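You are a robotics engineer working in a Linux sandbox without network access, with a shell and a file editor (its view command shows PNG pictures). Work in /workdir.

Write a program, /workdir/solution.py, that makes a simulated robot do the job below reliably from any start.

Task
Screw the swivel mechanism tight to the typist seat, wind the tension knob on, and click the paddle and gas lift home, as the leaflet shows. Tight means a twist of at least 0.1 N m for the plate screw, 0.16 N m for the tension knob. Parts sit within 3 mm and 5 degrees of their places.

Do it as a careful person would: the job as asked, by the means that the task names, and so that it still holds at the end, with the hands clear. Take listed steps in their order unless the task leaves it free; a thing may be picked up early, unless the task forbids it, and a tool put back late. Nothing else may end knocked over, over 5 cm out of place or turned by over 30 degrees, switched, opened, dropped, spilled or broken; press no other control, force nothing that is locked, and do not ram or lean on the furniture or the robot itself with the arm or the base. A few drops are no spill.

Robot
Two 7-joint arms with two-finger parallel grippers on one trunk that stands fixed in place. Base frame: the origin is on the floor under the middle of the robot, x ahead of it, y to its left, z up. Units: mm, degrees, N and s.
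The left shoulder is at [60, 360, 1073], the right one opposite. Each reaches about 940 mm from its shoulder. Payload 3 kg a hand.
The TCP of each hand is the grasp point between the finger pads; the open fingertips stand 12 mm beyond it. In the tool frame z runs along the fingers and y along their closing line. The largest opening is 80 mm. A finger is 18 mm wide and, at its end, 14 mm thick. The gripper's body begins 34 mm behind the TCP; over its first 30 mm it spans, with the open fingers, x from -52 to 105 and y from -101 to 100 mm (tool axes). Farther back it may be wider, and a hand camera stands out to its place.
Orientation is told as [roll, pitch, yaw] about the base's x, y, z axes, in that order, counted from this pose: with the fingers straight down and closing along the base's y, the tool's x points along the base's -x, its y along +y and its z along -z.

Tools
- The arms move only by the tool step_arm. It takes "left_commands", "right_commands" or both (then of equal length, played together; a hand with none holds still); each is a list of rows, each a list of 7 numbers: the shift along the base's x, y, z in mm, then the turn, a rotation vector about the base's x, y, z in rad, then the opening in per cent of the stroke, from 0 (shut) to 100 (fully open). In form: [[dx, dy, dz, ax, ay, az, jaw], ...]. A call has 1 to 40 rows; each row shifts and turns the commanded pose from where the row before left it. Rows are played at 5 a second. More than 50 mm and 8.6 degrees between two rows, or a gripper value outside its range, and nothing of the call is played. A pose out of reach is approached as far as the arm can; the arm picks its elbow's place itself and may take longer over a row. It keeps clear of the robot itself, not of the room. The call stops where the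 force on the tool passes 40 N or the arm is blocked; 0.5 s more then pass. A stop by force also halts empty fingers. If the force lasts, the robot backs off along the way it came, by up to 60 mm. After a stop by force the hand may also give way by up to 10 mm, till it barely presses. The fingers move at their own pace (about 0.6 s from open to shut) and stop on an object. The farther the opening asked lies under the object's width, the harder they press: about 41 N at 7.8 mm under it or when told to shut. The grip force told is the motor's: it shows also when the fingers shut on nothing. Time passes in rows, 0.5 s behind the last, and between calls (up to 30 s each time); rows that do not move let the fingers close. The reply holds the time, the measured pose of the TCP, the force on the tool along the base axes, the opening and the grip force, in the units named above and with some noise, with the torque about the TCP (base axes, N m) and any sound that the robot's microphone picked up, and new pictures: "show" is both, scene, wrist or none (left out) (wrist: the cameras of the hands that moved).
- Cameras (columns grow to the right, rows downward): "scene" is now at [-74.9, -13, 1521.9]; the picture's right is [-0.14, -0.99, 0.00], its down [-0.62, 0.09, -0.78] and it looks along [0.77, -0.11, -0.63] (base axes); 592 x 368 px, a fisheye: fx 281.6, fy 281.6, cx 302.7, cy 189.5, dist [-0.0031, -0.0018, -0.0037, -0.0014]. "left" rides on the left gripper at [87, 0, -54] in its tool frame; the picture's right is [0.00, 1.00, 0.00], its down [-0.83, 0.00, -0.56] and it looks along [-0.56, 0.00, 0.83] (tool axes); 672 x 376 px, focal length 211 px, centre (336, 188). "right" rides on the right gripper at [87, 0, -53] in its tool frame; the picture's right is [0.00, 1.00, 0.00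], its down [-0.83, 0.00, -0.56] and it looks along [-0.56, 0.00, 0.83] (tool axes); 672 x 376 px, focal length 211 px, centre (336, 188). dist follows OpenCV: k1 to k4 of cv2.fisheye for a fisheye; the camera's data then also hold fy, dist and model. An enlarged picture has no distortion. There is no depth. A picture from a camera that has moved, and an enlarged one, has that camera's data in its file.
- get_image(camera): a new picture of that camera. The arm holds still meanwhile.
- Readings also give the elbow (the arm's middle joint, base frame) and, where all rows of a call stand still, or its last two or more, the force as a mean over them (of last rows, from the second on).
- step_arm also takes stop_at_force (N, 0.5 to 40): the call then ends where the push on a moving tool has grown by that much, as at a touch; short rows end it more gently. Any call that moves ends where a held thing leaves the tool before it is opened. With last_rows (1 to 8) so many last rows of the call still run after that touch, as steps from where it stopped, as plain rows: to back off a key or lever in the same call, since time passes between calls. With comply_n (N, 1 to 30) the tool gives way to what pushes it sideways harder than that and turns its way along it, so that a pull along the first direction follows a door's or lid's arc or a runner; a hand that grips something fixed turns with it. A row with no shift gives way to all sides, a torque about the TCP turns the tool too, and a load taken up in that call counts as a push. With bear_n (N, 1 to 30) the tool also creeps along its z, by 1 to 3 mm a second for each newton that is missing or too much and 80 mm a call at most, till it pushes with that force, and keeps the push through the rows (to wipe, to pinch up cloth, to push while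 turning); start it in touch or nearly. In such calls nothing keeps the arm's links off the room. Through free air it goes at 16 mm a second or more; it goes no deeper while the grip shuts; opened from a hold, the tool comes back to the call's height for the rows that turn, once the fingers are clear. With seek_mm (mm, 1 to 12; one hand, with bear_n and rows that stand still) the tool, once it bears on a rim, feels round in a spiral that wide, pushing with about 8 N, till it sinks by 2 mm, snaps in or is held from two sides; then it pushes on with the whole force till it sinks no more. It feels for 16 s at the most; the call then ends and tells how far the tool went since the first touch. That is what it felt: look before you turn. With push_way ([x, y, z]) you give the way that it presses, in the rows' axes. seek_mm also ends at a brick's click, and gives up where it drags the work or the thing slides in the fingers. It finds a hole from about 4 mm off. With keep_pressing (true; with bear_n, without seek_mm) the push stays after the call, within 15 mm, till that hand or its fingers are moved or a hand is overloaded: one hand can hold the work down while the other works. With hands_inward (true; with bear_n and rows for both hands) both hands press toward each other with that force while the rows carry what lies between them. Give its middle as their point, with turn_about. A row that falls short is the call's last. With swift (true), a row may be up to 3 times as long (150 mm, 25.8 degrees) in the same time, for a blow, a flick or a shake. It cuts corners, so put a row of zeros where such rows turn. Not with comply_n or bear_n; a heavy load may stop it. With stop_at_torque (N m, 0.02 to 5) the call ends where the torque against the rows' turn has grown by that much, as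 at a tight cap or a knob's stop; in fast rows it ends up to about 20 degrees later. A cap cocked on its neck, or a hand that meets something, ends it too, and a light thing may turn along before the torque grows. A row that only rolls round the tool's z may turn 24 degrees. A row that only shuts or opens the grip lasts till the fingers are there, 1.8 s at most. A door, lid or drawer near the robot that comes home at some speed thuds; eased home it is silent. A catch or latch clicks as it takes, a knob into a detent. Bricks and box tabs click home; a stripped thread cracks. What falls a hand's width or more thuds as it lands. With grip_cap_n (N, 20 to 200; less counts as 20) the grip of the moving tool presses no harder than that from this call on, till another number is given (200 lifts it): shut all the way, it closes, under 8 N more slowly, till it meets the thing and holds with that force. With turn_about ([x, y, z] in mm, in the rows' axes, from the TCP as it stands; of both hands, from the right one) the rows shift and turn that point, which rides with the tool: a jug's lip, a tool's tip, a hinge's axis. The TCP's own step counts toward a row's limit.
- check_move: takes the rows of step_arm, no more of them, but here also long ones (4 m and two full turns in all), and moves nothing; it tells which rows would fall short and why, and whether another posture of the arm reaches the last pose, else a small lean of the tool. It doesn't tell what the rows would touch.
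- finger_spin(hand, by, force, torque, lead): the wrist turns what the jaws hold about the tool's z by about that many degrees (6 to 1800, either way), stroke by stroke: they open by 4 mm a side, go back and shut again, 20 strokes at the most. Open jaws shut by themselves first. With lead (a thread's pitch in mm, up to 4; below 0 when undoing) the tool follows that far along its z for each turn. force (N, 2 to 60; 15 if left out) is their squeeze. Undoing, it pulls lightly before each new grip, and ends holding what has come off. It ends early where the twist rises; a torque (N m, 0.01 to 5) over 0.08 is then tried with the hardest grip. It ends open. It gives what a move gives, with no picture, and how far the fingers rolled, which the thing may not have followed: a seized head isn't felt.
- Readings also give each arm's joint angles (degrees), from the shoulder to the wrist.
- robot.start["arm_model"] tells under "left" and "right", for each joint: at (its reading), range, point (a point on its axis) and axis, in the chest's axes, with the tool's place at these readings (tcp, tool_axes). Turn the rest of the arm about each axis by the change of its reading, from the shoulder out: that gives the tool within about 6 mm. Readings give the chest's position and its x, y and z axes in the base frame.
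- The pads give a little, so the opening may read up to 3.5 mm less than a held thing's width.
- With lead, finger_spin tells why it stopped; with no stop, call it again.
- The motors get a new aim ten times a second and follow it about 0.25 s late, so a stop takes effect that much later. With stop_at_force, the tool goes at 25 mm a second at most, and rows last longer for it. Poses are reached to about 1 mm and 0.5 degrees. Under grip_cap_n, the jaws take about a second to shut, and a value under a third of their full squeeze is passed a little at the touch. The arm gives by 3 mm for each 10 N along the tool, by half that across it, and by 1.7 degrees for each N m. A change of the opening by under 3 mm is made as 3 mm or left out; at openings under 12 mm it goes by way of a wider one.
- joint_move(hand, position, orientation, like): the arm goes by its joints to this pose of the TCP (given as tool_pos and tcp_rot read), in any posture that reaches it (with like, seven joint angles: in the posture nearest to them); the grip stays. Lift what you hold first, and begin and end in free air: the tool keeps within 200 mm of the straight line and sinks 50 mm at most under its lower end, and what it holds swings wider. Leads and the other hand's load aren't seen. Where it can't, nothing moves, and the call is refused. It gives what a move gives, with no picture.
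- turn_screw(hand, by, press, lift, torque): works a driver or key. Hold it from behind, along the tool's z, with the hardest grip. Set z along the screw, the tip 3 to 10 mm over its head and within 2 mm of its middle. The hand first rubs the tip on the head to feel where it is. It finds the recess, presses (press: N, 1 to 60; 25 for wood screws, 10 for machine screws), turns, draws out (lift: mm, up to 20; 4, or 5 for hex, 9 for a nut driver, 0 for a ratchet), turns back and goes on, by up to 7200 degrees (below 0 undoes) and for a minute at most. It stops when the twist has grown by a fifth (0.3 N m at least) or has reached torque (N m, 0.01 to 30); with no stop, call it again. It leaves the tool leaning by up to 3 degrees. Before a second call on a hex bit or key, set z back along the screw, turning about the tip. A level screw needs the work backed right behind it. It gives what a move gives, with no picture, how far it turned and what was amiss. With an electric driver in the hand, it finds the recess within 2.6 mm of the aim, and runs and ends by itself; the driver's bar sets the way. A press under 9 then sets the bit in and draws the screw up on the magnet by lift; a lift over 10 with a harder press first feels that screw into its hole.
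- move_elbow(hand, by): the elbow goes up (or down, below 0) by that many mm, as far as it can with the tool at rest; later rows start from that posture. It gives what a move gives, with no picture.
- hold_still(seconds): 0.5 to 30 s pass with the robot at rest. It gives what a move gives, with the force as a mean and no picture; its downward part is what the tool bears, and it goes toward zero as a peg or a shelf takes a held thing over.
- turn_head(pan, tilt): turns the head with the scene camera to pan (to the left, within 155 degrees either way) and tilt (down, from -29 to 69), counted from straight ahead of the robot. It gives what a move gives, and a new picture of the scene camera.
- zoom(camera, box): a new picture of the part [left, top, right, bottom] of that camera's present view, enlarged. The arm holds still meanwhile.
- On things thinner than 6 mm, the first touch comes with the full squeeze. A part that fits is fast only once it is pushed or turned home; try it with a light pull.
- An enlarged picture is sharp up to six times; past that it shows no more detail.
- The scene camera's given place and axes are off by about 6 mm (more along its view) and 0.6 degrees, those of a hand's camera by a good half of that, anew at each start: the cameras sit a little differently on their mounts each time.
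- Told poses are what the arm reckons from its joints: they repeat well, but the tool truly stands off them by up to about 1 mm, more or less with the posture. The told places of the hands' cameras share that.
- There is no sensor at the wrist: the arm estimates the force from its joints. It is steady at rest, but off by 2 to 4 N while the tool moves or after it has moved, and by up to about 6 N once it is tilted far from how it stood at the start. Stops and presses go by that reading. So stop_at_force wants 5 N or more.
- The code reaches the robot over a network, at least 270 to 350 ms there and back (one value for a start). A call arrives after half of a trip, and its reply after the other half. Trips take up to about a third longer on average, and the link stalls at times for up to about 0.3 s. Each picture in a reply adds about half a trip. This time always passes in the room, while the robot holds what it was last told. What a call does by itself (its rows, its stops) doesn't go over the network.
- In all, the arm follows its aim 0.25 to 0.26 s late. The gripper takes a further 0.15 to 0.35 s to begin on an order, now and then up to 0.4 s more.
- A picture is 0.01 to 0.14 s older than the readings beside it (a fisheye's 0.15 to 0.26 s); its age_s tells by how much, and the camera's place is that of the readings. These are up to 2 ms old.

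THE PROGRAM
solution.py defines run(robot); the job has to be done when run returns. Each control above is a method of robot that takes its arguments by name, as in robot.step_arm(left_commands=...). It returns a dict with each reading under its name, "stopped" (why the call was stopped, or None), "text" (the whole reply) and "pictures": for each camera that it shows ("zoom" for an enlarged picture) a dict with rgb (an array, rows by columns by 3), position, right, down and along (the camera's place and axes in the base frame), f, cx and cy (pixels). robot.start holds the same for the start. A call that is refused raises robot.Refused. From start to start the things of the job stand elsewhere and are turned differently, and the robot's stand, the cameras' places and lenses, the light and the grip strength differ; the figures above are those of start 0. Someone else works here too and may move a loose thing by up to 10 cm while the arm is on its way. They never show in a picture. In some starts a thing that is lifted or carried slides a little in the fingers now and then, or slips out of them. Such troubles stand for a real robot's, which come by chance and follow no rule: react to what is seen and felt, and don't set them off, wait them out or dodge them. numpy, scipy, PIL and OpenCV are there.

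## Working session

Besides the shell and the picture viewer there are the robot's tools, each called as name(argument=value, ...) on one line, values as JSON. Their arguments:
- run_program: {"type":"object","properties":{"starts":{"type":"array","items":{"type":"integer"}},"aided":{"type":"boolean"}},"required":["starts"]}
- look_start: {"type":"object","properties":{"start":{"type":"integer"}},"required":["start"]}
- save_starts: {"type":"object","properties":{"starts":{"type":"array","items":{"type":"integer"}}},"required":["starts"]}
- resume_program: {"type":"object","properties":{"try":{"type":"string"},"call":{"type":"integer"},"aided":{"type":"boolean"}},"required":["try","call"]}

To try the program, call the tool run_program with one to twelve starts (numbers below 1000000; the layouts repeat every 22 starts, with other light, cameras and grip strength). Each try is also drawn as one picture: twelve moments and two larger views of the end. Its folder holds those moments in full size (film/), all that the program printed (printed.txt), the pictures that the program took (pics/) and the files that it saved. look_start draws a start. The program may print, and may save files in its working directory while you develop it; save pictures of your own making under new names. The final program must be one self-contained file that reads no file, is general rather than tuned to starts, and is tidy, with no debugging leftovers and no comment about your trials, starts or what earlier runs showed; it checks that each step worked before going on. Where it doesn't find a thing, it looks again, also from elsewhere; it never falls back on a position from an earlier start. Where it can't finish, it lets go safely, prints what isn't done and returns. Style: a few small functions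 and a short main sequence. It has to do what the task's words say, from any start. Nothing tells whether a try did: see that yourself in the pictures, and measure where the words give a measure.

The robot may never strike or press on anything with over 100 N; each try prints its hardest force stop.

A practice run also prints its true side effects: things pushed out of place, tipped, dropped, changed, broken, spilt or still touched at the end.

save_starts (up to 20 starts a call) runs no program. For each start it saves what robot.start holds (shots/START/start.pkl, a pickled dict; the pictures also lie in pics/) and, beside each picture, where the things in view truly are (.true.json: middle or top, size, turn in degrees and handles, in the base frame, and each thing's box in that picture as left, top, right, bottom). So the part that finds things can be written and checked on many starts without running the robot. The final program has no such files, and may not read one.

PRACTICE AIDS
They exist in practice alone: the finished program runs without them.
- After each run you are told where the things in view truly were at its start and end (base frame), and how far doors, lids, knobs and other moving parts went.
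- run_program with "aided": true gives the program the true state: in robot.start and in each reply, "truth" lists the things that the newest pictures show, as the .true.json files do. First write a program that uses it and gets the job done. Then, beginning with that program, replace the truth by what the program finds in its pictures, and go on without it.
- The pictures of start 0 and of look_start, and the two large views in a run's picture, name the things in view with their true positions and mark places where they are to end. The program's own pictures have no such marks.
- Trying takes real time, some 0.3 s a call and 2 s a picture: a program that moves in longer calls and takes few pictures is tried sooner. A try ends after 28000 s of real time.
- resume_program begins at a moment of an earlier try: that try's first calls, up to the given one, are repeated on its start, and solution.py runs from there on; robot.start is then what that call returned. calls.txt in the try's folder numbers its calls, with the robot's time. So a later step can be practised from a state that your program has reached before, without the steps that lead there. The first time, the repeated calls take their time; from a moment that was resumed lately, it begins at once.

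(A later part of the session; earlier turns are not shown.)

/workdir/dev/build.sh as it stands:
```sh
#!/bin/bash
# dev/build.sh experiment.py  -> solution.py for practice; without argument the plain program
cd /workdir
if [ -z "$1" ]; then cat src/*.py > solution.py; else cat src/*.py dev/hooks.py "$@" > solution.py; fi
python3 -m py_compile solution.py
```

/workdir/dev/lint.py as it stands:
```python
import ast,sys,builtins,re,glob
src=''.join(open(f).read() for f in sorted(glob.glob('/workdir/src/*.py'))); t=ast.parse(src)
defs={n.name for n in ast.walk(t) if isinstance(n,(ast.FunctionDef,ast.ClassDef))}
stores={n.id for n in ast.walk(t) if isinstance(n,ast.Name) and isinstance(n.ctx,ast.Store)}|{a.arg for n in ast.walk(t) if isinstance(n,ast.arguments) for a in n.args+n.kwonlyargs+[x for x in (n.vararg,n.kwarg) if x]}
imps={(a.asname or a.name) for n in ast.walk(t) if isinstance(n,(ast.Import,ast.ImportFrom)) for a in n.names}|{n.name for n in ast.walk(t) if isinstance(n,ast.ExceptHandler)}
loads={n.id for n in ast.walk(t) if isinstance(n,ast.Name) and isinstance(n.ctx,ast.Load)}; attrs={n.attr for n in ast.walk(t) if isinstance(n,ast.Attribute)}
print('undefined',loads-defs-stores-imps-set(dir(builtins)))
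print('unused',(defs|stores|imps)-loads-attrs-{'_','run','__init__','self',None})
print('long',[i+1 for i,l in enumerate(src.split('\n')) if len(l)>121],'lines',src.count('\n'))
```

```bash
cd /workdir && cat src/g_handle.py src/h_steps.py
```

```text
# ---------------------------------------------------------------- taking things up and putting them down

# pose: the tool in the part's frame; opening: before the fingers shut; widths: the least and most they then read
Grip = namedtuple('Grip', 'pose opening widths cost')
LEANS = (0, 15, -15, 25, -25, 35, -35, 45, -45)


def low_grip(thing, point, floor, depth, yaw, lean):
    """The tool in the thing's frame, with the point so deep along the fingers and their ends just over the floor."""
    hand = hand_at((0, 0, 0), yaw, lean)
    x, y, _ = apply(thing.pose, point) - apply(hand, [depth * np.clip(lean / 35, -0.7, 0.7), 0, depth])
    return inverse(thing.pose) @ shift(x, y, floor + 0.3 - apply(hand, fingers(0))[:, 2].min()) @ hand


def grips_across(lift, places, width):
    """The ways to take the lying gas lift at places along its axis, where it has a width."""
    return [Grip(inverse(lift.pose) @ level(*apply(lift.pose, along * UP), bearing(lift.pose[:3, 2]) + flip)
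                 @ turn('XY', 180 + roll, lean) @ shift(z=-rise), width + 14, (width - 5, width + 3),
                 abs(along - 6) / 2 + abs(lean) / 5 + abs(roll) / 4 + rise / 2)
            for along, flip, lean, roll, rise in product(places, (0, 180), (0, 15, -15, 30, -30), range(-16, 17, 8), (0, 5))]


def grips_from_above(thing, floor):
    """The ways to take a resting thing; a screw may have to be taken askew or from the plate, but has to lie."""
    part, yaw = thing.part, yaw_of(thing.pose)
    if part is SCREW and thing.pose[2, 2] < -0.9:
        return []
    if part is SCREW:
        rises = (0, PLATE + MARGIN) if floor > BENCH_HEIGHT + SEAT_HEIGHT / 2 else (0,)
        return [Grip(low_grip(thing, [0, 0, -min(abs(off), 50) / 12], floor + rise, 8.5, yaw + off + flip, lean),
                     22 + abs(off) / 12, (4, 20), abs(off) / 2 + abs(lean) / 8 + 3 * rise)
                for off, flip, lean, rise in product(range(-85, 91, 5), (0, 180), range(-45, 41, 5), rises)]
    if part is KNOB and abs(thing.pose[2, 2]) < 0.9:
        return grips_to_tumble(thing, floor, LEANS)
    if part is KNOB:
        return [Grip(low_grip(thing, [0, 0, 0], floor + rise, depth, side, lean), 58, (36, 44), abs(lean) / 2 + depth)
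                for side, lean, (rise, depth) in product(range(0, 360, 20), LEANS + (-55,), ((3, 0), (12, 8)))]
    if part is PADDLE:
        holds = ((0, 17, 90, 2), (0, 20, 0, 13), (56, 42, 90, 1))
        return [Grip(low_grip(thing, [0, y, 0], floor + rise, 3, yaw + side + flip, lean), width + 16,
                     (width - 4, width + 4), abs(lean) / 3 + rise + y / 5)
                for (y, width, side, rise), flip, lean in product(holds, (0, 180), LEANS)]
    if part is MECHANISM:
        return [Grip(hand_at(SOCKET - [0, 0, 12], side, lean), 66, (33, 40), abs(lean) / 2 - abs(side % 180 - 90) / 6)
                for side, lean in product(range(0, 360, 15), LEANS[:5])]
    if thing.pose[2, 2] > 0.9:
        return [Grip(hand_at((0, 0, 62 + abs(lean) / 10), side, lean), 72, (44, 52), abs(lean) / 2)
                for side, lean in product(range(0, 360, 20), LEANS[:5])]
    if thing.pose[2, 2] < -0.9:
        return [Grip(hand_at((0, 0, 0), side, lean), 72, (46, 52), 0)
                for side, lean in product(range(0, 360, 20), (90, -90))]
    return grips_across(thing, (6, -4, 16, 26), 50)


def grips_to_tumble(thing, floor, leans=(35, -45, -55)):
    """The ways to take a knob or a paddle across its x axis, with the hand leaning far."""
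    width, heights = (40, (8, 13.5, 19)) if thing.part is KNOB else (17, (4, 8))
    return [Grip(inverse(thing.pose) @ hand_at(apply(thing.pose, height * UP), yaw_of(thing.pose) + side, lean),
                 width + 16, (width - 4, width + 4), abs(lean) / 10 + abs(height - 13) / 5)
            for height, side, lean in product(heights, (90, -90), leans)]


def ease(scene, arm, thing, pose, opening):
    """How well the hand can work at a pose: by the room around it and by the ranges of the arm."""
    around = scene.walls(thing, at(pose))
    return -max(15 - room(around, arm, pose, opening), 0) ** 2 / 8 - max(abs(arm.split(pose)[1]) - 60, 0) / 20 \
        - max(arm.overreach(pose) + 30, 0) / 5


def choose(scene, arm, thing, grips, goals, *but):
    """The best grip, and the best goal for it, that leave the hand free at both ends; or None."""
    here, there = scene.solids(*but), scene.solids(thing)
    grips = sorted((grip._replace(cost=grip.cost + scene.whim()) for grip in grips), key=lambda grip: grip.cost)
    grips = islice((grip for grip in grips if free(here, arm, thing.pose @ grip.pose, grip.opening)), 40)
    for grip in sorted(grips, key=lambda grip: grip.cost - ease(scene, arm, thing, thing.pose @ grip.pose, grip.opening)):
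        fits = [(ease(scene, arm, thing, goal @ grip.pose, grip.opening) - cost, goal)
                for goal, cost in goals if free(there, arm, goal @ grip.pose, grip.opening)]
        for _, goal in sorted(fits, key=lambda fit: -fit[0])[:6]:
            if can_visit(scene, arm, thing.pose @ grip.pose, goal @ grip.pose):
                return grip, goal
    return None


def close_on(arm, thing, grip):
    """Come down on the thing from behind the grip, and grip it; for a screw the fingers feel for the floor."""
    hand = shift(z=3 * (thing.part is SCREW)) @ thing.pose @ grip.pose
    if arm.feel(hand, force=12, step=4) and length(at(arm.pose) - at(hand)) > 15 * (thing.part is MECHANISM):
        raise Trouble(f'the fingers met something beside the {thing.part.name}')
    if thing.part is SCREW:
        arm.feel(shift(z=-6) @ hand)
    if not grip.widths[0] < arm.grip(0) < grip.widths[1]:
        raise Trouble(f'the fingers missed the {thing.part.name}')
    arm.load, arm.held = thing, inverse(grip.pose)
    arm.move(shift(z=4) @ arm.aim, step=4)


def take(scene, arm, thing, grip):
    """Look at the thing once more from just behind the grip, or from above if it is hidden there; take it up."""
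    part, was, arm.opening = thing.part, thing.pose, grip.opening
    travel(scene, arm, backed(was @ grip.pose))
    view = arm.shoot(at(was), extent(part) + 10)
    seen = match_shape(view, part, spins(part, was, 6), min(extent(part) / 4, 16))
    if seen and seen[0][0] > 0.77 * faint(scene, thing, at(was)):
        thing.pose = refined(view, part, seen[0][1])
    elif inspect(scene, arm, thing, at(was)) and apart(thing.pose, was, np.vstack(part.pieces)) < 6:
        travel(scene, arm, backed(thing.pose @ grip.pose))
    else:
        raise Trouble(f'the {part.name} is no longer where it was')
    close_on(arm, thing, grip)
    arm.move(backed(arm.aim), step=8)


def let_go(arm, opening):
    """Open the fingers and draw them back."""
    if arm.load:
        arm.load.pose, arm.load = arm.pose @ arm.held, None
    arm.grip(opening)
    arm.move(backed(arm.aim), step=10)


def sight(scene, arm, hand, mark, pose):
    """Come over a pose of the hand and look at a mark under it, if need be past the load; gives where the mark is."""
    for rise, aside in ((40, 0), (40, 45), (40, -45), (70, 0), (25, 0)):
        travel(scene, arm, arm.drawn_in(shift(z=rise) @ hand @ shift(y=aside)))
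        point = shape_in(arm.shoot(at(pose), extent(mark) + 12), mark, pose, 8)
        if point is not None:
            if aside:
                travel(scene, arm, arm.drawn_in(shift(z=rise) @ hand))
            return point
    raise Trouble(f'the place for the {arm.load.part.name} was not seen')


def mate(arm, hand, tip, least, most, widths):
    """Lower the load from the pose at which its tip meets a hole or a pin; if it lands on the rim, it feels around."""
    arm.settle(shift(z=7) @ hand, apply(arm.held, tip))
    arm.feel(shift(z=-most) @ hand)
    for width in widths:
        if hand[2, 3] - arm.pose[2, 3] < least:
            arm.bear(8, seek_mm=width)
            arm.ease()
    if hand[2, 3] - arm.pose[2, 3] < least:
        raise Trouble(f'the {arm.load.part.name} did not go into its place')


def put(scene, arm, goal):
    """Set the load down at a pose and let it go; gives the pose of the hand as it opened."""
    thing, hand = arm.load, goal @ inverse(arm.held)
    travel(scene, arm, shift(z=6) @ backed(hand))
    if not arm.feel(shift(z=8) @ hand, force=8, step=5):
        arm.settle(shift(z=5) @ hand)
        arm.feel(shift(z=0.8) @ hand, force=8, step=2)
    hand = arm.pose
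    let_go(arm, arm.width + 14)
    thing.pose = goal
    return hand


def pick(scene, arm, thing, goals, grips=grips_from_above):
    """Take a resting thing up for one of the goals, each a pose with its cost; gives that goal, or None."""
    choice = choose(scene, arm, thing, grips(thing, scene.floor(arm, at(thing.pose))[2]), goals)
    if choice is None:
        return None
    take(scene, arm, thing, choice[0])
    return choice[1]


def carry(scene, arm, thing, goals):
    """Move a resting thing to one of the goals; tells whether the hand found a way."""
    goal = pick(scene, arm, thing, goals)
    if goal is not None:
        put(scene, arm, goal)
    return goal is not None


def turns_at(pose):
    return [(spun(pose, yaw), 0) for yaw in range(0, 360, 15)]


def resting_places(scene, arm, thing, keep_off=(), rest=None):
    """Poses at which the thing can rest with room around it, each with its cost; the nearest come first."""
    rest = shift(*-scene.floor(arm, at(thing.pose))) @ thing.pose if rest is None else rest
    spare, points = 25 if thing.part is MECHANISM else 10, cloud(thing.part)
    for step in sorted(product(range(-400, 401, 20), repeat=2), key=lambda step: np.hypot(*step)):
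        spot = scene.floor(arm, at(thing.pose)[:2] + step)
        on_seat, on_bench = scene.inside(spot)
        if on_seat > extent(thing.part) + 15 or (on_seat < 0 and on_bench > np.clip(extent(thing.part), 35, 85)):
            solids = scene.walls(thing, spot) + list(keep_off)
            poses = (level(*spot, yaw) @ rest for yaw in range(0, 360, 15 if thing.part is LIFT else 45))
            yield from ((pose, np.hypot(*step) / 20) for pose in poses if gap(solids, apply(pose, points)).min() > spare)


def drag(scene, arm, thing):
    """Press shut fingers on a thing that no grip can take where it lies, and draw it nearer and into the open."""
    points, solids = thing.points(), scene.solids(thing)
    top, walls = points[points[:, 2] > points[:, 2].max() - 1.5].mean(0), scene.walls(thing)
    pulls = [pull for pull in ring(35, 0, count=16) if max(scene.inside(top + pull)) > 20
             and all(gap(walls, points + share * pull).min() > -1 for share in (0.2, 0.5, 1))]
    pulls.sort(key=lambda pull: scene.whim() - min(gap(walls, points + pull).min(), 25)
               + max(length(top + pull - arm.shoulder) - 800, 0))
    offsets = np.r_[[[0, 0, 0]], ring(13 if thing.part is KNOB else 5, 0, count=8)]
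    for pull, lean, offset, yaw in product(pulls[:4], LEANS, offsets, range(0, 360, 30)):
        ends = apply(hand_at((0, 0, 0), yaw, lean), fingers(0))
        hand = hand_at(top + offset - ends[ends[:, 2] < ends[:, 2].min() + 0.5].mean(0), yaw, lean)
        if all(free(solids, arm, shift(*share * pull) @ hand, 0) for share in (0, 0.5, 1)):
            arm.opening = 0
            travel(scene, arm, backed(hand))
            arm.move(arm.drawn_in(shift(z=6) @ hand), step=8)
            if arm.feel(shift(z=-4) @ hand):
                arm.press(8, arm.path(arm.aim, shift(*pull) @ arm.aim, 3))
                thing.pose = shift(*pull) @ thing.pose
            let_go(arm, 0)
            return True
    return False


def drag_lift(scene, arm, lift):
    """Draw the lying gas lift, by the end of its rod, to where the fingers get round its middle."""
    solids = scene.solids(lift)
    end, grips = shift(*apply(lift.pose, LIFT_TIP + 10 * UP)), grips_across(lift, (6, -4, 16), 50)[::3]
    skin, goals = lathe(*((25 if z > -45 else 14, z) for z in range(-116, 74, 9))), []
    for move in product(range(-60, 61, 20), range(-60, 61, 20), [0], range(-30, 31, 10)):
        poses = [end @ level(*share * np.array(move)) @ inverse(end) @ lift.pose for share in (0.3, 0.6, 1)]
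        if min(scene.inside(point)[1] for point in apply(poses[-1], [-60 * UP, 60 * UP])) > 20 \
                and all(gap(solids, apply(pose, skin) + 7 * UP).min() > 1 for pose in poses):
            ways = sum(free(solids, arm, poses[-1] @ grip.pose, grip.opening) for grip in grips)
            goals += [(poses[-1], length(move) / 20 - min(ways, 20))] if ways else []
    choice = choose(scene, arm, lift, grips_across(lift, (-95, -106), 27), goals)
    if choice is not None:
        grip, goal = choice
        arm.opening = grip.opening
        travel(scene, arm, backed(lift.pose @ grip.pose))
        close_on(arm, lift, grip)
        arm.move(shift(z=10) @ arm.aim, *(shift(z=rise) @ goal @ grip.pose for rise in (14, 3)), step=3)
        let_go(arm, grip.opening)


def fetch(scene, thing, goals, grips=grips_from_above):
    """Take a thing up for one of the goals; if no hand can, it is first put where one can. Gives arm and goal."""
    for _ in range(5):
        near = scene.nearer(at(thing.pose))
        find(scene, near, thing)
        for arm in (near, scene.other(near)):
            goal = pick(scene, arm, thing, goals, grips)
            if goal is not None:
                return arm, goal
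        plain = sorted(grips(thing, scene.floor(near, at(thing.pose))[2]), key=lambda grip: grip.cost)
        solids = scene.solids(thing)
        useful = [(arm, grip) for arm, grip in product(scene.arms, plain[:20])
                  if any(free(solids, arm, goal @ grip.pose, grip.opening) for goal, _ in goals)]
        handy = ((place, cost) for place, cost in resting_places(scene, near, thing)
                 if cost > 0 and any(free(solids, arm, place @ grip.pose, grip.opening + 10) for arm, grip in useful))
        if not carry(scene, near, thing, list(islice(handy, 0, 240, 3))):
            (drag_lift if thing.part is LIFT else drag)(scene, near, thing)
    raise Trouble(f'no hand finds a way to bring the {thing.part.name} to its place')


def turn_up(scene, thing):
    """Set a knob or a paddle the right way up if a fall has left it otherwise; the knob goes a quarter at a time."""
    for _ in range(7):
        near = scene.nearer(at(thing.pose))
        find(scene, near, thing)
        if thing.pose[2, 2] > 0.9:
            return
        rest = PADDLE_ON_TIP if thing.part is PADDLE else KNOB_ON_SIDE if thing.pose[2, 2] < -0.9 else shift()
        places = list(islice(resting_places(scene, near, thing, rest=rest), 0, 2000, 11))
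        put(scene, *fetch(scene, thing, places, grips_to_tumble))
    raise Trouble(f'the {thing.part.name} could not be turned the right way up')


def check_hold(arm):
    """See how the gas lift has turned and slid between the fingers that hold it across."""
    hand, held = arm.pose, arm.held

    def place(x):
        return hand @ shift(z=x[2]) @ turn('y', x[0]) @ held @ shift(z=x[1])
    seen = fit_outline(arm.shoot(at(hand), 400), LIFT.pieces, place, [0.02, 0.1, 0.1], (6, 6, 3, 3, 1.5, 1))
    if apart(seen, hand @ held, [(0, 0, 0)]) > 16:
        raise Trouble('the gas lift sits askew in the fingers')
    arm.held = inverse(hand) @ seen


def sink_lift(scene, mouth):
    """Stand the gas lift upright with its rod in the hole at a point."""
    arm, goal = fetch(scene, scene.lift, turns_at(shift(*mouth - LIFT_TIP - 30 * UP)))
    travel(scene, arm, shift(z=55) @ goal @ inverse(arm.held))
    if abs(arm.held[2, 2]) < 0.7:
        check_hold(arm)
    hand = shift(z=30) @ goal @ inverse(arm.held)
    mate(arm, hand, LIFT_TIP, 12, 18, (7, 12))
    arm.bear(10, rows=15)
    arm.ease()
    if hand[2, 3] - arm.pose[2, 3] > 48:
        raise Trouble('the gas lift went down beside its hole')
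    let_go(arm, 72)


def set_aside(scene, thing, keep_off):
    """Move a thing that is in the way to the nearest free place."""
    arm = scene.nearer(at(thing.pose))
    find(scene, arm, thing)
    if not carry(scene, arm, thing, list(islice(resting_places(scene, arm, thing, keep_off), 80))):
        if thing is not scene.lift:
            raise Trouble(f'no free place for the {thing.part.name}')
        sink_lift(scene, apply(scene.station, LIFT_STAND))


# ---------------------------------------------------------------- making ready

def level_grips(screw, floor):
    """The ways to take a lying screw by its head with the hand nearly in line with it."""
    return [Grip(low_grip(screw, [0, 0, 0], floor, 8.5, yaw_of(screw.pose) + 180, -lean), 22, (8, 12), -lean)
            for lean in (72, 66, 60)]


def lies_ready(scene, screw):
    """Whether the screw lies at the near edge of the seat, its head toward the robot."""
    seat, half = scene.squared_seat()
    pose = inverse(seat) @ screw.pose
    return abs(pose[0, 3] + half[0] - 30) < 12 and abs(pose[1, 3]) < 100 and pose[0, 2] < -0.92


def edge_places(scene, screw):
    """The free places for a screw along the near edge of the seat, clear of where the lever will be."""
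    seat, half = scene.squared_seat()
    taken = [at(other.pose) for other in scene.screws if other is not screw and other.pose is not None]
    taken += [apply(scene.seat, TAB * [1, 1, 0])]
    poses = [(seat @ level(30 - half[0], y, 0, 180) @ SCREW.rests[0], abs(y) / 20) for y in (-84, -42, 0, 42, 84)]
    return [(pose, cost) for pose, cost in poses if length(np.subtract(taken, at(pose))).min() > 32]


def pinch(scene, pull, *but):
    """Poses of both shut hands at the seat's sides from which they have room to pull it so far."""
    seat, half = scene.squared_seat()
    solids = scene.solids('seat', *but)
    for ahead in (-60, -85, -30, 0, 30):
        hands = [[seat @ hand_at((ahead, arm.sign * (half[1] + 19), -10), yaw * arm.sign, lean)
                  for yaw, lean in ((-90, 0), (90, 0))] for arm in scene.arms]
        hands = [[pose for pose in poses if free(solids, arm, pose, 0) and all(
            arm.reaches(moved) and room(solids, arm, moved, 0) > MARGIN
            for share in np.linspace(0, 1.2, 8) for moved in [shift(*share * pull) @ pose])]
            for arm, poses in zip(scene.arms, hands)]
        if all(hands):
            return [poses[0] for poses in hands]
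    return None


def move_both(scene, step, rows, **options):
    """Shift both hands by so many equal steps, the first for the left hand and the second for the right."""
    commands = {}
    for arm, each in zip(scene.arms, step):
        commands.update(arm.commands(shift(*each * k) @ arm.aim for k in range(1, rows + 1)))
    stopped = scene.left.call('step_arm', **commands, **options)['stopped']
    for arm in scene.arms:
        arm.aim = arm.pose
    return stopped


def draw_seat(scene, hands, pull):
    """Press the seat between both hands and slide it."""
    for arm, pose in zip(scene.arms, hands):
        arm.opening = 0
        cross(scene, arm, pose)
    inward = np.array([[0, -1.0, 0], [0, 1.0, 0]]) @ scene.squared_seat()[0][:3, :3].T
    middle = (at(scene.left.pose) - at(scene.right.pose)) / 2
    press = dict(bear_n=25 if pull[0] else 8, hands_inward=True, turn_about=list(map(float, middle)))
    move_both(scene, 2 * inward, 5)
    move_both(scene, 0 * inward, 6, **press)
    rows = int(np.ceil(length(pull) / 5))
    stopped = move_both(scene, [pull / rows] * 2, rows, **press)
    move_both(scene, -3 * inward, 6)
    move_both(scene, [np.array([0, 0, 15.0])] * 2, 5)
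    scene.move_seat(shift(*pull * (0.5 if stopped else 0.9)) @ scene.seat)


def slide_seat(scene, goal):
    """Slide the seat's middle to a place, along one axis at a time; parts that are in the way are set aside."""
    fixed = apply(scene.station, np.vstack([FIXTURES[name] for name in ('rack', 'strip', 'block')]))
    for _ in range(8):
        pull = np.r_[goal - at(scene.seat)[:2], 0]
        pull *= abs(pull) == abs(pull).max()
        if length(pull) < 12:
            return
        seat, half = scene.squared_seat()
        body = box(*np.c_[-half - 6, half + 6], (-99, 0))
        swept = solid(seat, np.r_[body, box(*np.c_[-half, half], (0,)) + pull], 60)
        if scene.inside(goal)[1] < SAFE_ON_BENCH or gap([solid(shift(*pull) @ seat, body, 60)], fixed).min() < -14:
            break
        hands = pinch(scene, pull)
        blockers = [thing for thing in scene.loose() if gap([swept], thing.points()).min() <= 0
                    or (not hands and pinch(scene, pull, thing))]
        if blockers:
            set_aside(scene, blockers[0], [(swept[0], swept[1] + [20, 50, 0], 0)])
        elif hands:
            draw_seat(scene, hands, pull)
            find_seat(scene, scene.nearer(at(scene.seat)))
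    raise Trouble('the seat could not be moved')


def make_room(scene, screw):
    """Move what keeps the hand from a screw, a loose part or the seat; or else draw the screw into the open."""
    arm, on_seat = scene.nearer(at(screw.pose)), scene.inside(at(screw.pose))[0]
    grips, places = grips_from_above(screw, scene.floor(arm, at(screw.pose))[2]), edge_places(scene, screw)
    for thing in scene.loose():
        if gap(thing.solids(), at(screw.pose)) < 130 and choose(scene, arm, screw, grips, places, thing):
            return set_aside(scene, thing, [solid(screw.pose, box(*[(-70, 70)] * 3))])
    seat_first = grips and -60 < on_seat < 0 and scene.tries % 2 == 0
    if not seat_first and drag(scene, arm, screw):
        return find(scene, arm, screw)
    if on_seat > 0:
        raise Trouble('a screw lies on the seat where no hand can take it')
    seat, half = scene.squared_seat()
    spot = apply(inverse(seat), at(screw.pose))[:2]
    away = -np.sign(spot) * (abs(spot) - half == max(abs(spot) - half))
    slide_seat(scene, at(seat)[:2] + 30 * away)


def lay_ready(scene, screw, looker):
    """Bring a screw to the near edge of the seat; one that had to be taken or laid askew needs a second go."""
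    find(scene, looker, screw)
    for _ in range(9):
        if lies_ready(scene, screw):
            return
        places = edge_places(scene, screw)
        askew = [(spun(pose, yaw), cost) for pose, cost in places for yaw in range(30, 360, 30)]
        arms = sorted(scene.arms, key=lambda arm: length(at(screw.pose) - arm.shoulder) + 100 * arm.sign)
        for goals, arm in product((places, askew), arms):
            if carry(scene, arm, screw, goals):
                find(scene, arm, screw)
                break
        else:
            make_room(scene, screw)
    raise Trouble('a screw could not be laid ready')


def lay_screws(scene):
    find_seat(scene, scene.right)
    for screw in sorted(scene.screws, key=lambda screw: screw.pose is None):
        if screw.pose is None or not lies_ready(scene, screw):
            lay_ready(scene, screw, scene.right if screw.pose is None else scene.nearer(at(screw.pose)))


def bring_seat_near(scene):
    """Slide the seat to where the arms reach all of its holes."""
    find_seat(scene, scene.nearer(at(scene.seat)))
    (x, y), (rack_x, rack_y) = at(scene.seat)[:2], at(scene.station)[:2]
    slide_seat(scene, np.minimum((x, y), (max(655, rack_x - 174), max(70, rack_y + 245))))
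```

```bash
cd /workdir && cat src/i_assemble.py src/j_finish.py src/k_main.py
```

```text
# ---------------------------------------------------------------- the steps of the leaflet

def peer(scene, arm, k):
    """Look straight down at a hole of the plate.

    Gives whether a screw is in it, and where the hole and the insert's bore are seen (or None), on the seat's level.
    A screw's head stands for both.
    """
    foot = apply(scene.mechanism.pose, HOLES[k])
    view = look(scene, arm, foot + PLATE * UP, 14)

    def seen(shape, near, height, reach):
        point = shape_in(view, shape, shift(*near + height * UP), reach)
        return None if point is None else point - height * UP
    head = seen(circle(5.25, 0.55), foot, PLATE + HEAD_OVER_PLATE + 2, 10)
    if head is not None:
        return True, head, head
    hole = seen(circle(4.2), foot, PLATE, 5)
    return False, hole, None if hole is None else seen(circle(2.8, 0.4), hole, -6, 3)


def misfit(scene, arm):
    """Measure plate and seat through the holes; gives how far a hole is from its insert at the worst."""
    _, holes, bores = zip(*(peer(scene, arm, k) for k in range(len(HOLES))))
    if any(hole is None for hole in holes):
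        raise Trouble('a hole of the mechanism was not seen')
    plate = scene.mechanism.pose = fit_level(HOLES, np.array(holes))
    pairs = [each for each in zip(HOLES, holes, bores) if each[2] is not None]
    if len(pairs) < 3 or apart(plate, scene.seat, HOLES) > 4.5:
        return np.inf
    pattern, holes, bores = np.swapaxes(pairs, 0, 1)
    scene.seat = fit_level(pattern, bores) @ inverse(fit_level(pattern, holes)) @ plate
    return apart(plate, scene.seat, HOLES)


def align(scene, arm, hand):
    """Grip the mechanism again at a pose of the hand and edge it over, till its holes lie over the inserts."""
    for allowed in np.linspace(1.0, 1.5, 7):
        find(scene, arm, scene.mechanism)
        if misfit(scene, arm) < allowed:
            scene.hold = inverse(scene.mechanism.pose) @ hand
            return
        off = (apply(scene.mechanism.pose, SOCKET) - at(hand))[:2]
        hand, arm.opening = shift(*off * (length(off) > 4)) @ hand, 60
        travel(scene, arm, backed(hand))
        arm.move(shift(z=4) @ hand, step=8)
        arm.settle(hand)
        arm.grip(0)
        arm.settle(scene.seat @ inverse(scene.mechanism.pose) @ arm.pose)
        hand, scene.mechanism.pose = arm.pose, scene.seat
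        let_go(arm, 60)
    raise Trouble('the holes of the mechanism did not come over the inserts')


def place_mechanism(scene):
    """Set the mechanism on the seat; after two tries that failed it is taken off, to see the inserts again."""
    arm, mechanism = scene.left, scene.mechanism
    find(scene, arm, mechanism)
    if scene.inside(at(mechanism.pose))[0] > 0 and scene.tries % 2 == 0:
        set_aside(scene, mechanism, [solid(scene.seat, SEAT * [1, 1, -1] - [0, 0, 9])])
    if scene.inside(at(mechanism.pose))[0] < 0:
        find_seat(scene, arm)
    if pick(scene, arm, mechanism, [(scene.seat, 0)]) is None:
        raise Trouble('the hand finds no way to bring the mechanism to the seat')
    align(scene, arm, put(scene, arm, scene.seat))
    mechanism.fitted = True


def head_in(view, pose, known, stiffness):
    """The pose of an upright screw by the bright ring on its head; its place is best known along one way."""
    top, eye = apply(pose, HEAD_TOP), at(view.pose)
    image, grid = view.plan(view.light(), top, 17, 0.2)
    spots = round_spots(image, 0.2, (3.4, 4.3), (4.7, 6)) * (abs(grid - top).max(2) < 11)
    if spots.max() < 0.25:
        raise Trouble('the head of a screw was not seen')
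    ray = grid.reshape(-1, 3)[spots.argmax()] - eye
    start = eye + ray * ((top - eye) @ known) / (ray @ known)
    ways = np.c_[view.pose[:3, :2], ray / length(ray)]

    def place(x):
        return shift(*start - top + ways @ x[:3]) @ pose @ shift(*HEAD_TOP) @ turn('yx', *x[3:]) @ shift(*-HEAD_TOP)
    return fit_outline(view, [ring(HEAD_RING, HEAD_TOP[2])], place, [0, 0, stiffness, 0.01, 0.01], (0.8, 0.5, 0.4), True)


def fetch_screw(scene, screw, k):
    """Take a screw that lies ready by its head, in line with the fingers; gives the arm and the pose to bring it to."""
    hole = apply(scene.mechanism.pose, HOLES[k] + PLATE * UP)
    near = scene.nearer(hole)
    for arm in (near, scene.other(near)):
        lay_ready(scene, screw, arm)
        goal = pick(scene, arm, screw, turns_at(shift(*hole - SCREW_TIP - 4.5 * UP)), level_grips)
        if goal is not None:
            return arm, goal
    raise Trouble('no hand finds a way to bring a screw to its hole')


def right_screw(scene, arm, screw, hole, head):
    """Close the fingers on a screw that leans in a hole, which sets it upright; gives the pose that it then has."""
    screw.pose, arm.opening = shift(*hole + 11 * UP), 2 * length((head - hole)[:2]) + 19
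    for off, flip in product((0, 15, -15, 30, -30), (90, -90)):
        hand = hand_at(hole + (FINGERTIP + 9) * UP, bearing(head - hole) + off + flip)
        if free(scene.solids(screw), arm, hand):
            travel(scene, arm, backed(hand))
            close_on(arm, screw, Grip(inverse(screw.pose) @ hand, arm.opening, (4, 13), 0))
            return screw.pose
    raise Trouble('the hand finds no way to a screw that leans')


def insert_screw(scene, arm, goal, k, offset):
    """Guide the held screw through a hole of the plate into the bore, which lies by an offset from it."""
    hole = shift(*apply(scene.mechanism.pose, HOLES[k] + PLATE * UP))
    aim = sight(scene, arm, goal @ inverse(arm.held), circle(4.2), hole) + 0.6 * offset
    guess = arm.pose @ arm.held
    held = inverse(arm.pose) @ head_in(arm.shoot(at(guess), 14), guess, arm.pose[:3, 0], 0.1)
    if abs(held[1, 3]) > 2.5 or held[2, 2] > -0.97:
        raise Trouble('the screw sits askew in the fingers')
    arm.held = held
    mate(arm, level(*aim - SCREW_TIP, yaw_of(goal)) @ inverse(held), SCREW_TIP, 5, 10, (2.5, 2))
    let_go(arm, 22)


def set_screw(scene, k):
    """See to it that a screw stands upright in a hole."""
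    near = scene.nearer(apply(scene.seat, HOLES[k]))
    find_seat(scene, near)
    for _ in range(6):
        foot = apply(scene.mechanism.pose, HOLES[k])
        screw = min((each for each in scene.screws if not each.fitted), key=lambda each: length(at(each.pose) - foot))
        filled, hole, bore = peer(scene, near, k)
        if filled and length(hole - foot) < 3.5:
            screw.pose, screw.fitted = shift(*hole + (PLATE + HEAD_OVER_PLATE) * UP), True
            return
        if filled:
            insert_screw(scene, near, right_screw(scene, near, screw, foot + PLATE * UP, hole), k, np.zeros(3))
        elif hole is None:
            lay_ready(scene, screw, near)
        else:
            scene.move_seat(shift(*hole - foot) @ scene.seat)
            if bore is None or length(bore - hole) > 1.8:
                find_seat(scene, scene.left)
                align(scene, scene.left, scene.mechanism.pose @ scene.hold)
                find_seat(scene, near)
                bore = hole
            insert_screw(scene, *fetch_screw(scene, screw, k), k, bore - hole)
    raise Trouble('the screw does not stand in its hole')


def set_screws(scene):
    for k in np.argsort(apply(scene.seat, HOLES)[:, 1]):
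        if all(length(at(screw.pose) - apply(scene.seat, HOLES[k])) > 30 for screw in scene.screws if screw.fitted):
            set_screw(scene, k)


def take_driver(scene):
    """The driver is held leaning, so that the camera sees its bit past the way bar."""
    arm, driver = scene.right, scene.driver
    find_driver(scene)
    tips = [at(screw.pose) + 15 * UP for screw in scene.screws]
    poses = [driver.pose] + [level(*tip - DRIVER_TIP, arm.outward(tip)) for tip in tips]
    for lean in (17, 21, 25, 30):
        grip = Grip(hand_at((0, 0, -16), 180, lean), 64, (39, 45), 0)
        if all(arm.reaches(shift(z=rise) @ pose @ grip.pose) for pose in poses for rise in (0, 110)):
            arm.opening = grip.opening
            travel(scene, arm, shift(z=45) @ driver.pose @ grip.pose)
            close_on(arm, driver, grip)
            return arm.move(shift(z=90) @ arm.aim, step=10)
    raise Trouble('the driver cannot be brought to all of the screws')


def find_bit(scene, arm):
    """Hold the driver over the plain wood of its rack and see where its bit ends; a slip turns it about the fingers."""
    travel(scene, arm, shift(0, 20, 95) @ scene.driver.pose @ inverse(arm.held))
    guess = arm.pose @ arm.held @ shift(*DRIVER_TIP)
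    view = arm.shoot(at(guess), 30)
    tips = [at(pose) for score, pose in match_shape(view, BIT, [guess], 20) if score > BIT.sure]
    if not tips:
        raise Trouble('the bit of the driver was not seen')
    was, now = apply(inverse(arm.pose), [at(guess), min(tips, key=lambda tip: view.project(tip)[1])])
    arm.held = nudge(np.r_[0, 0, 0, np.degrees(np.cross(was, now)) / (was @ was)]) @ arm.held


def drive(scene, screw):
    """Press the driver on a screw, harder and harder, till its clutch clicks; note how far the screw has gone down."""
    arm = scene.right
    find_bit(scene, arm)

    def hand(top):
        return level(*top - DRIVER_TIP, arm.outward(top)) @ inverse(arm.held)
    travel(scene, arm, shift(z=28) @ hand(at(screw.pose)))
    seen = head_in(arm.shoot(at(screw.pose), 16), screw.pose, UP, 3)
    scene.move_seat(shift(*(apply(seen, HEAD_TOP) - at(screw.pose))[:2]) @ scene.seat)
    on_top = hand(apply(screw.pose, HEAD_TOP))
    arm.settle(shift(z=8) @ on_top, apply(arm.held, DRIVER_TIP))
    arm.feel(shift(z=-9) @ on_top, force=5)
    scene.sounds.clear()
    for force in (13, 13, 16, 16, 19, 19):
        if not scene.heard('click'):
            arm.bear(force, rows=10)
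    arm.ease()
    seated = arm.bench + SEAT_HEIGHT + PLATE + HEAD_SEATED
    screw.pose[2, 3] = np.clip(apply(arm.pose @ arm.held, DRIVER_TIP)[2] - HEAD_TOP[2] + RECESS, seated, screw.pose[2, 3])
    screw.fast = scene.heard('click') and screw.pose[2, 3] < seated + 2.5
    arm.move(shift(z=25) @ on_top, step=6)


def return_driver(scene):
    arm, mouth = scene.right, apply(scene.station, RACK_HOLE)
    find_bit(scene, arm)
    hole = shape_in(arm.shoot(mouth, 20), circle(4.7), shift(*mouth), 12)
    if hole is None:
        raise Trouble('the hole in the rack was not seen')
    hand = shift(*hole - DRIVER_TIP) @ inverse(arm.held)
    mate(arm, hand, DRIVER_TIP, 45, 70, (3, 5))
    arm.load = None
    arm.grip(64)
    arm.move(shift(z=55) @ arm.aim, step=10)


def drive_screws(scene):
    if not all(screw.fast for screw in scene.screws):
        find_seat(scene, scene.right)
        take_driver(scene)
        for screw in scene.screws * 3:
            if not screw.fast:
                drive(scene, screw)
        return_driver(scene)
    if not all(screw.fast for screw in scene.screws):
        raise Trouble('a screw did not go down tight')


def bring_over(scene, thing, place, goals, grips, mark):
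    """Bring a thing over the pin at a place, whose end looks like the mark; gives the arm and its pose as they meet."""
    turn_up(scene, thing)
    arm, goal = fetch(scene, thing, goals, grips)
    end = sight(scene, arm, goal @ inverse(arm.held), mark, place)
    return arm, shift(*end - at(goal)) @ goal @ inverse(arm.held)


def touch_top(scene, thing):
    """Lay shut fingers on the top of a fitted part; gives the arm and how much higher than expected it is."""
    top = apply(thing.pose, np.vstack(thing.part.pieces).max(0) * UP)
    arm, solids = scene.nearer(top), scene.solids(thing)
    arm.opening = 0
    for lean, yaw in product((0, 10, 20, 30), (180, 135, 225)):
        hand = hand_at(top, arm.outward(top) + yaw, lean) @ shift(z=-FINGERTIP)
        if free(solids, arm, hand) and arm.reaches(shift(z=20) @ hand):
            travel(scene, arm, shift(z=20) @ hand)
            if arm.feel(shift(z=-15) @ hand):
                return arm, arm.pose[2, 3] - hand[2, 3]
            break
    thing.fitted = False
    raise Trouble(f'the {thing.part.name} was not felt in its place')


def upright_grips(thing, floor):
    return [grip for grip in grips_from_above(thing, floor) if (thing.pose @ grip.pose)[2, 2] < -0.999]


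def wind_knob(scene):
    """Set the knob on the stud, spin it till the twist rises, and feel that it has gone down."""
    knob = scene.knob
    find_seat(scene, scene.nearer(at(scene.seat)))
    stud = scene.mechanism.pose @ shift(*STUD)
    if not knob.fitted:
        arm, hand = bring_over(scene, knob, stud, turns_at(stud), upright_grips, circle(3))
        mate(arm, hand, (0, 0, 0), 1.5, 15, (5,))
        arm.load = None
        for _ in range(7):
            knob.fitted = 'torque asked' in arm.use('finger_spin', by=1800, force=15, torque=0.3, lead=1.25)['text']
            if knob.fitted:
                break
        else:
            arm.load = knob
            raise Trouble('the knob did not catch its thread')
        knob.pose = stud @ shift(z=-KNOB_TRAVEL)
        let_go(arm, 58)
    arm, high = touch_top(scene, knob)
    let_go(arm, 0)
    if high > 5:
        raise Trouble('the knob is tight before it is down')


def press_home(scene, thing):
    """Press on the top of a part, harder and harder, till it snaps home."""
    arm, _ = touch_top(scene, thing)
    for force in (15, 22, 30):
        if not scene.heard('snap', 'click'):
            arm.bear(force)
    if not scene.heard('snap', 'click'):
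        arm.feel(shift(z=-6) @ arm.aim, force=15, step=0.3)
    else:
        arm.ease()
    let_go(arm, 0)
    if not scene.heard('snap', 'click'):
        raise Trouble(f'the {thing.part.name} did not click home')


def side_grips(paddle, floor):
    return [grip for grip in grips_from_above(paddle, floor) if abs(grip.pose[0, 1]) > 0.9 and grip.pose[1, 3] < 20]


def fit_paddle(scene):
    paddle = scene.paddle
    find_seat(scene, scene.nearer(at(scene.seat)))
    if not paddle.fitted:
        tab = scene.mechanism.pose @ shift(*TAB)
        arm, hand = bring_over(scene, paddle, tab, [(tab @ turn('z', -90), 0)], side_grips, TAB_END)
        mate(arm, hand, (0, 0, 0), 5, 25, (4,))
        arm.bear(10)
        arm.ease()
        if not 11 < hand[2, 3] - arm.pose[2, 3] < 23:
            raise Trouble('the paddle did not go on its tab')
        let_go(arm, 34)
        paddle.fitted = True
    press_home(scene, paddle)


def fit_lift(scene):
    if not scene.lift.fitted:
        find_seat(scene, scene.right)
        sink_lift(scene, apply(scene.mechanism.pose, SOCKET))
        scene.lift.fitted = True
    press_home(scene, scene.lift)


# ---------------------------------------------------------------- the main sequence

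def recover(scene):
    """After trouble: note what has slipped out of a hand, draw the hand back, and put back what it still holds."""
    for arm in scene.arms:
        arm.aim = arm.pose
        if arm.load and arm.grip(0) < 2:
            arm.load.pose = shift(*scene.floor(arm, at(arm.pose @ arm.held))) @ arm.load.part.rests[0]
            arm.load = None
        if length(at(arm.pose) - at(arm.home)) > 20:
            if not arm.load:
                arm.grip(min(arm.width + 10, STROKE) if arm.width > 2 else 0)
            with suppress(Trouble):
                arm.move(arm.drawn_in(shift(z=30) @ arm.aim if arm.load else backed(arm.aim, 30)), step=6)
        if arm.load is scene.driver:
            return_driver(scene)
        elif arm.load:
            put(scene, arm, arm.load.pose)


def attempt(scene, step):
    """Do a step, beginning it anew after trouble; tells whether it came out right."""
    scene.sounds.clear()
    for scene.tries in range(6):
        try:
            if scene.tries:
                recover(scene)
            step(scene)
            return True
        except Exception as trouble:
            print(f'{step.__name__}: {trouble}')
    return False


def stand_clear(scene):
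    """Lower what a hand may still hold till it rests, let it go, and park both hands."""
    for arm in scene.arms:
        if arm.load:
            arm.feel(shift(z=-300) @ arm.aim, step=4)
            let_go(arm, min(arm.width + 14, STROKE))
        park(scene, arm)


STEPS = [('find the parts', survey), ('lay the screws ready', lay_screws), ('draw the seat near', bring_seat_near),
         ('set the mechanism on the seat', place_mechanism), ('stand the screws in their holes', set_screws),
         ('drive the screws tight', drive_screws), ('wind the tension knob on', wind_knob),
         ('click the paddle home', fit_paddle), ('click the gas lift home', fit_lift)]


def run(robot):
    scene, steps = Scene(robot), list(STEPS)
    while steps and attempt(scene, steps[0][1]):
        steps.pop(0)
    if steps:
        attempt(scene, recover)
    attempt(scene, stand_clear)
    print('Not done: ' + '; '.join(words for words, _ in steps) if steps else 'The seat is assembled.')
```

```bash
cd /workdir && dev/build.sh dev/full.py && python3 dev/lint.py | tail -30; cat dev/x24.py | head -40; nproc; free -g | head -2; df -h /workdir | tail -1
```

```text
undefined set()
unused {'own'}
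long [373, 784, 890, 916, 919, 1018, 1073, 1647] lines 1828
exec(open('/workdir/dev/fake.py').read())
Arm.feel0=Arm.feel
def test(name,f):
    LOG.clear(); t0=time.time()
    try: r=f()
    except Trouble as e: r=e
    print(name,r,LOG,round(time.time()-t0),flush=True)
_find=find
def find(scene,arm,t):
    if t.part is PADDLE and 0.3<t.pose[2,2]<.9: t.pose=shift(*scene.floor(arm,at(t.pose)))@turn('z',yaw_of(t.pose))
    _find(scene,arm,t)
for k in sys.argv[1:]:
    scene=restore(None,f'/workdir/runs/048_start{k}/ck_drive_screws.pkl'); arm=scene.left; knob,paddle=scene.knob,scene.paddle
    knob.pose=knob.pose@KNOB_UPSIDE_DOWN; paddle.pose=paddle.pose@PADDLE_UPSIDE_DOWN
    for t in (paddle,): was=at(t.pose); test(k+t.part.name,lambda:(turn_up(scene,t),was.round(),at(t.pose).round()))
2
               total        used        free      shared  buff/cache   available
Mem:               3           0           3           0           0           3
/dev/vda        252G  6.5G   75G   8% /
```

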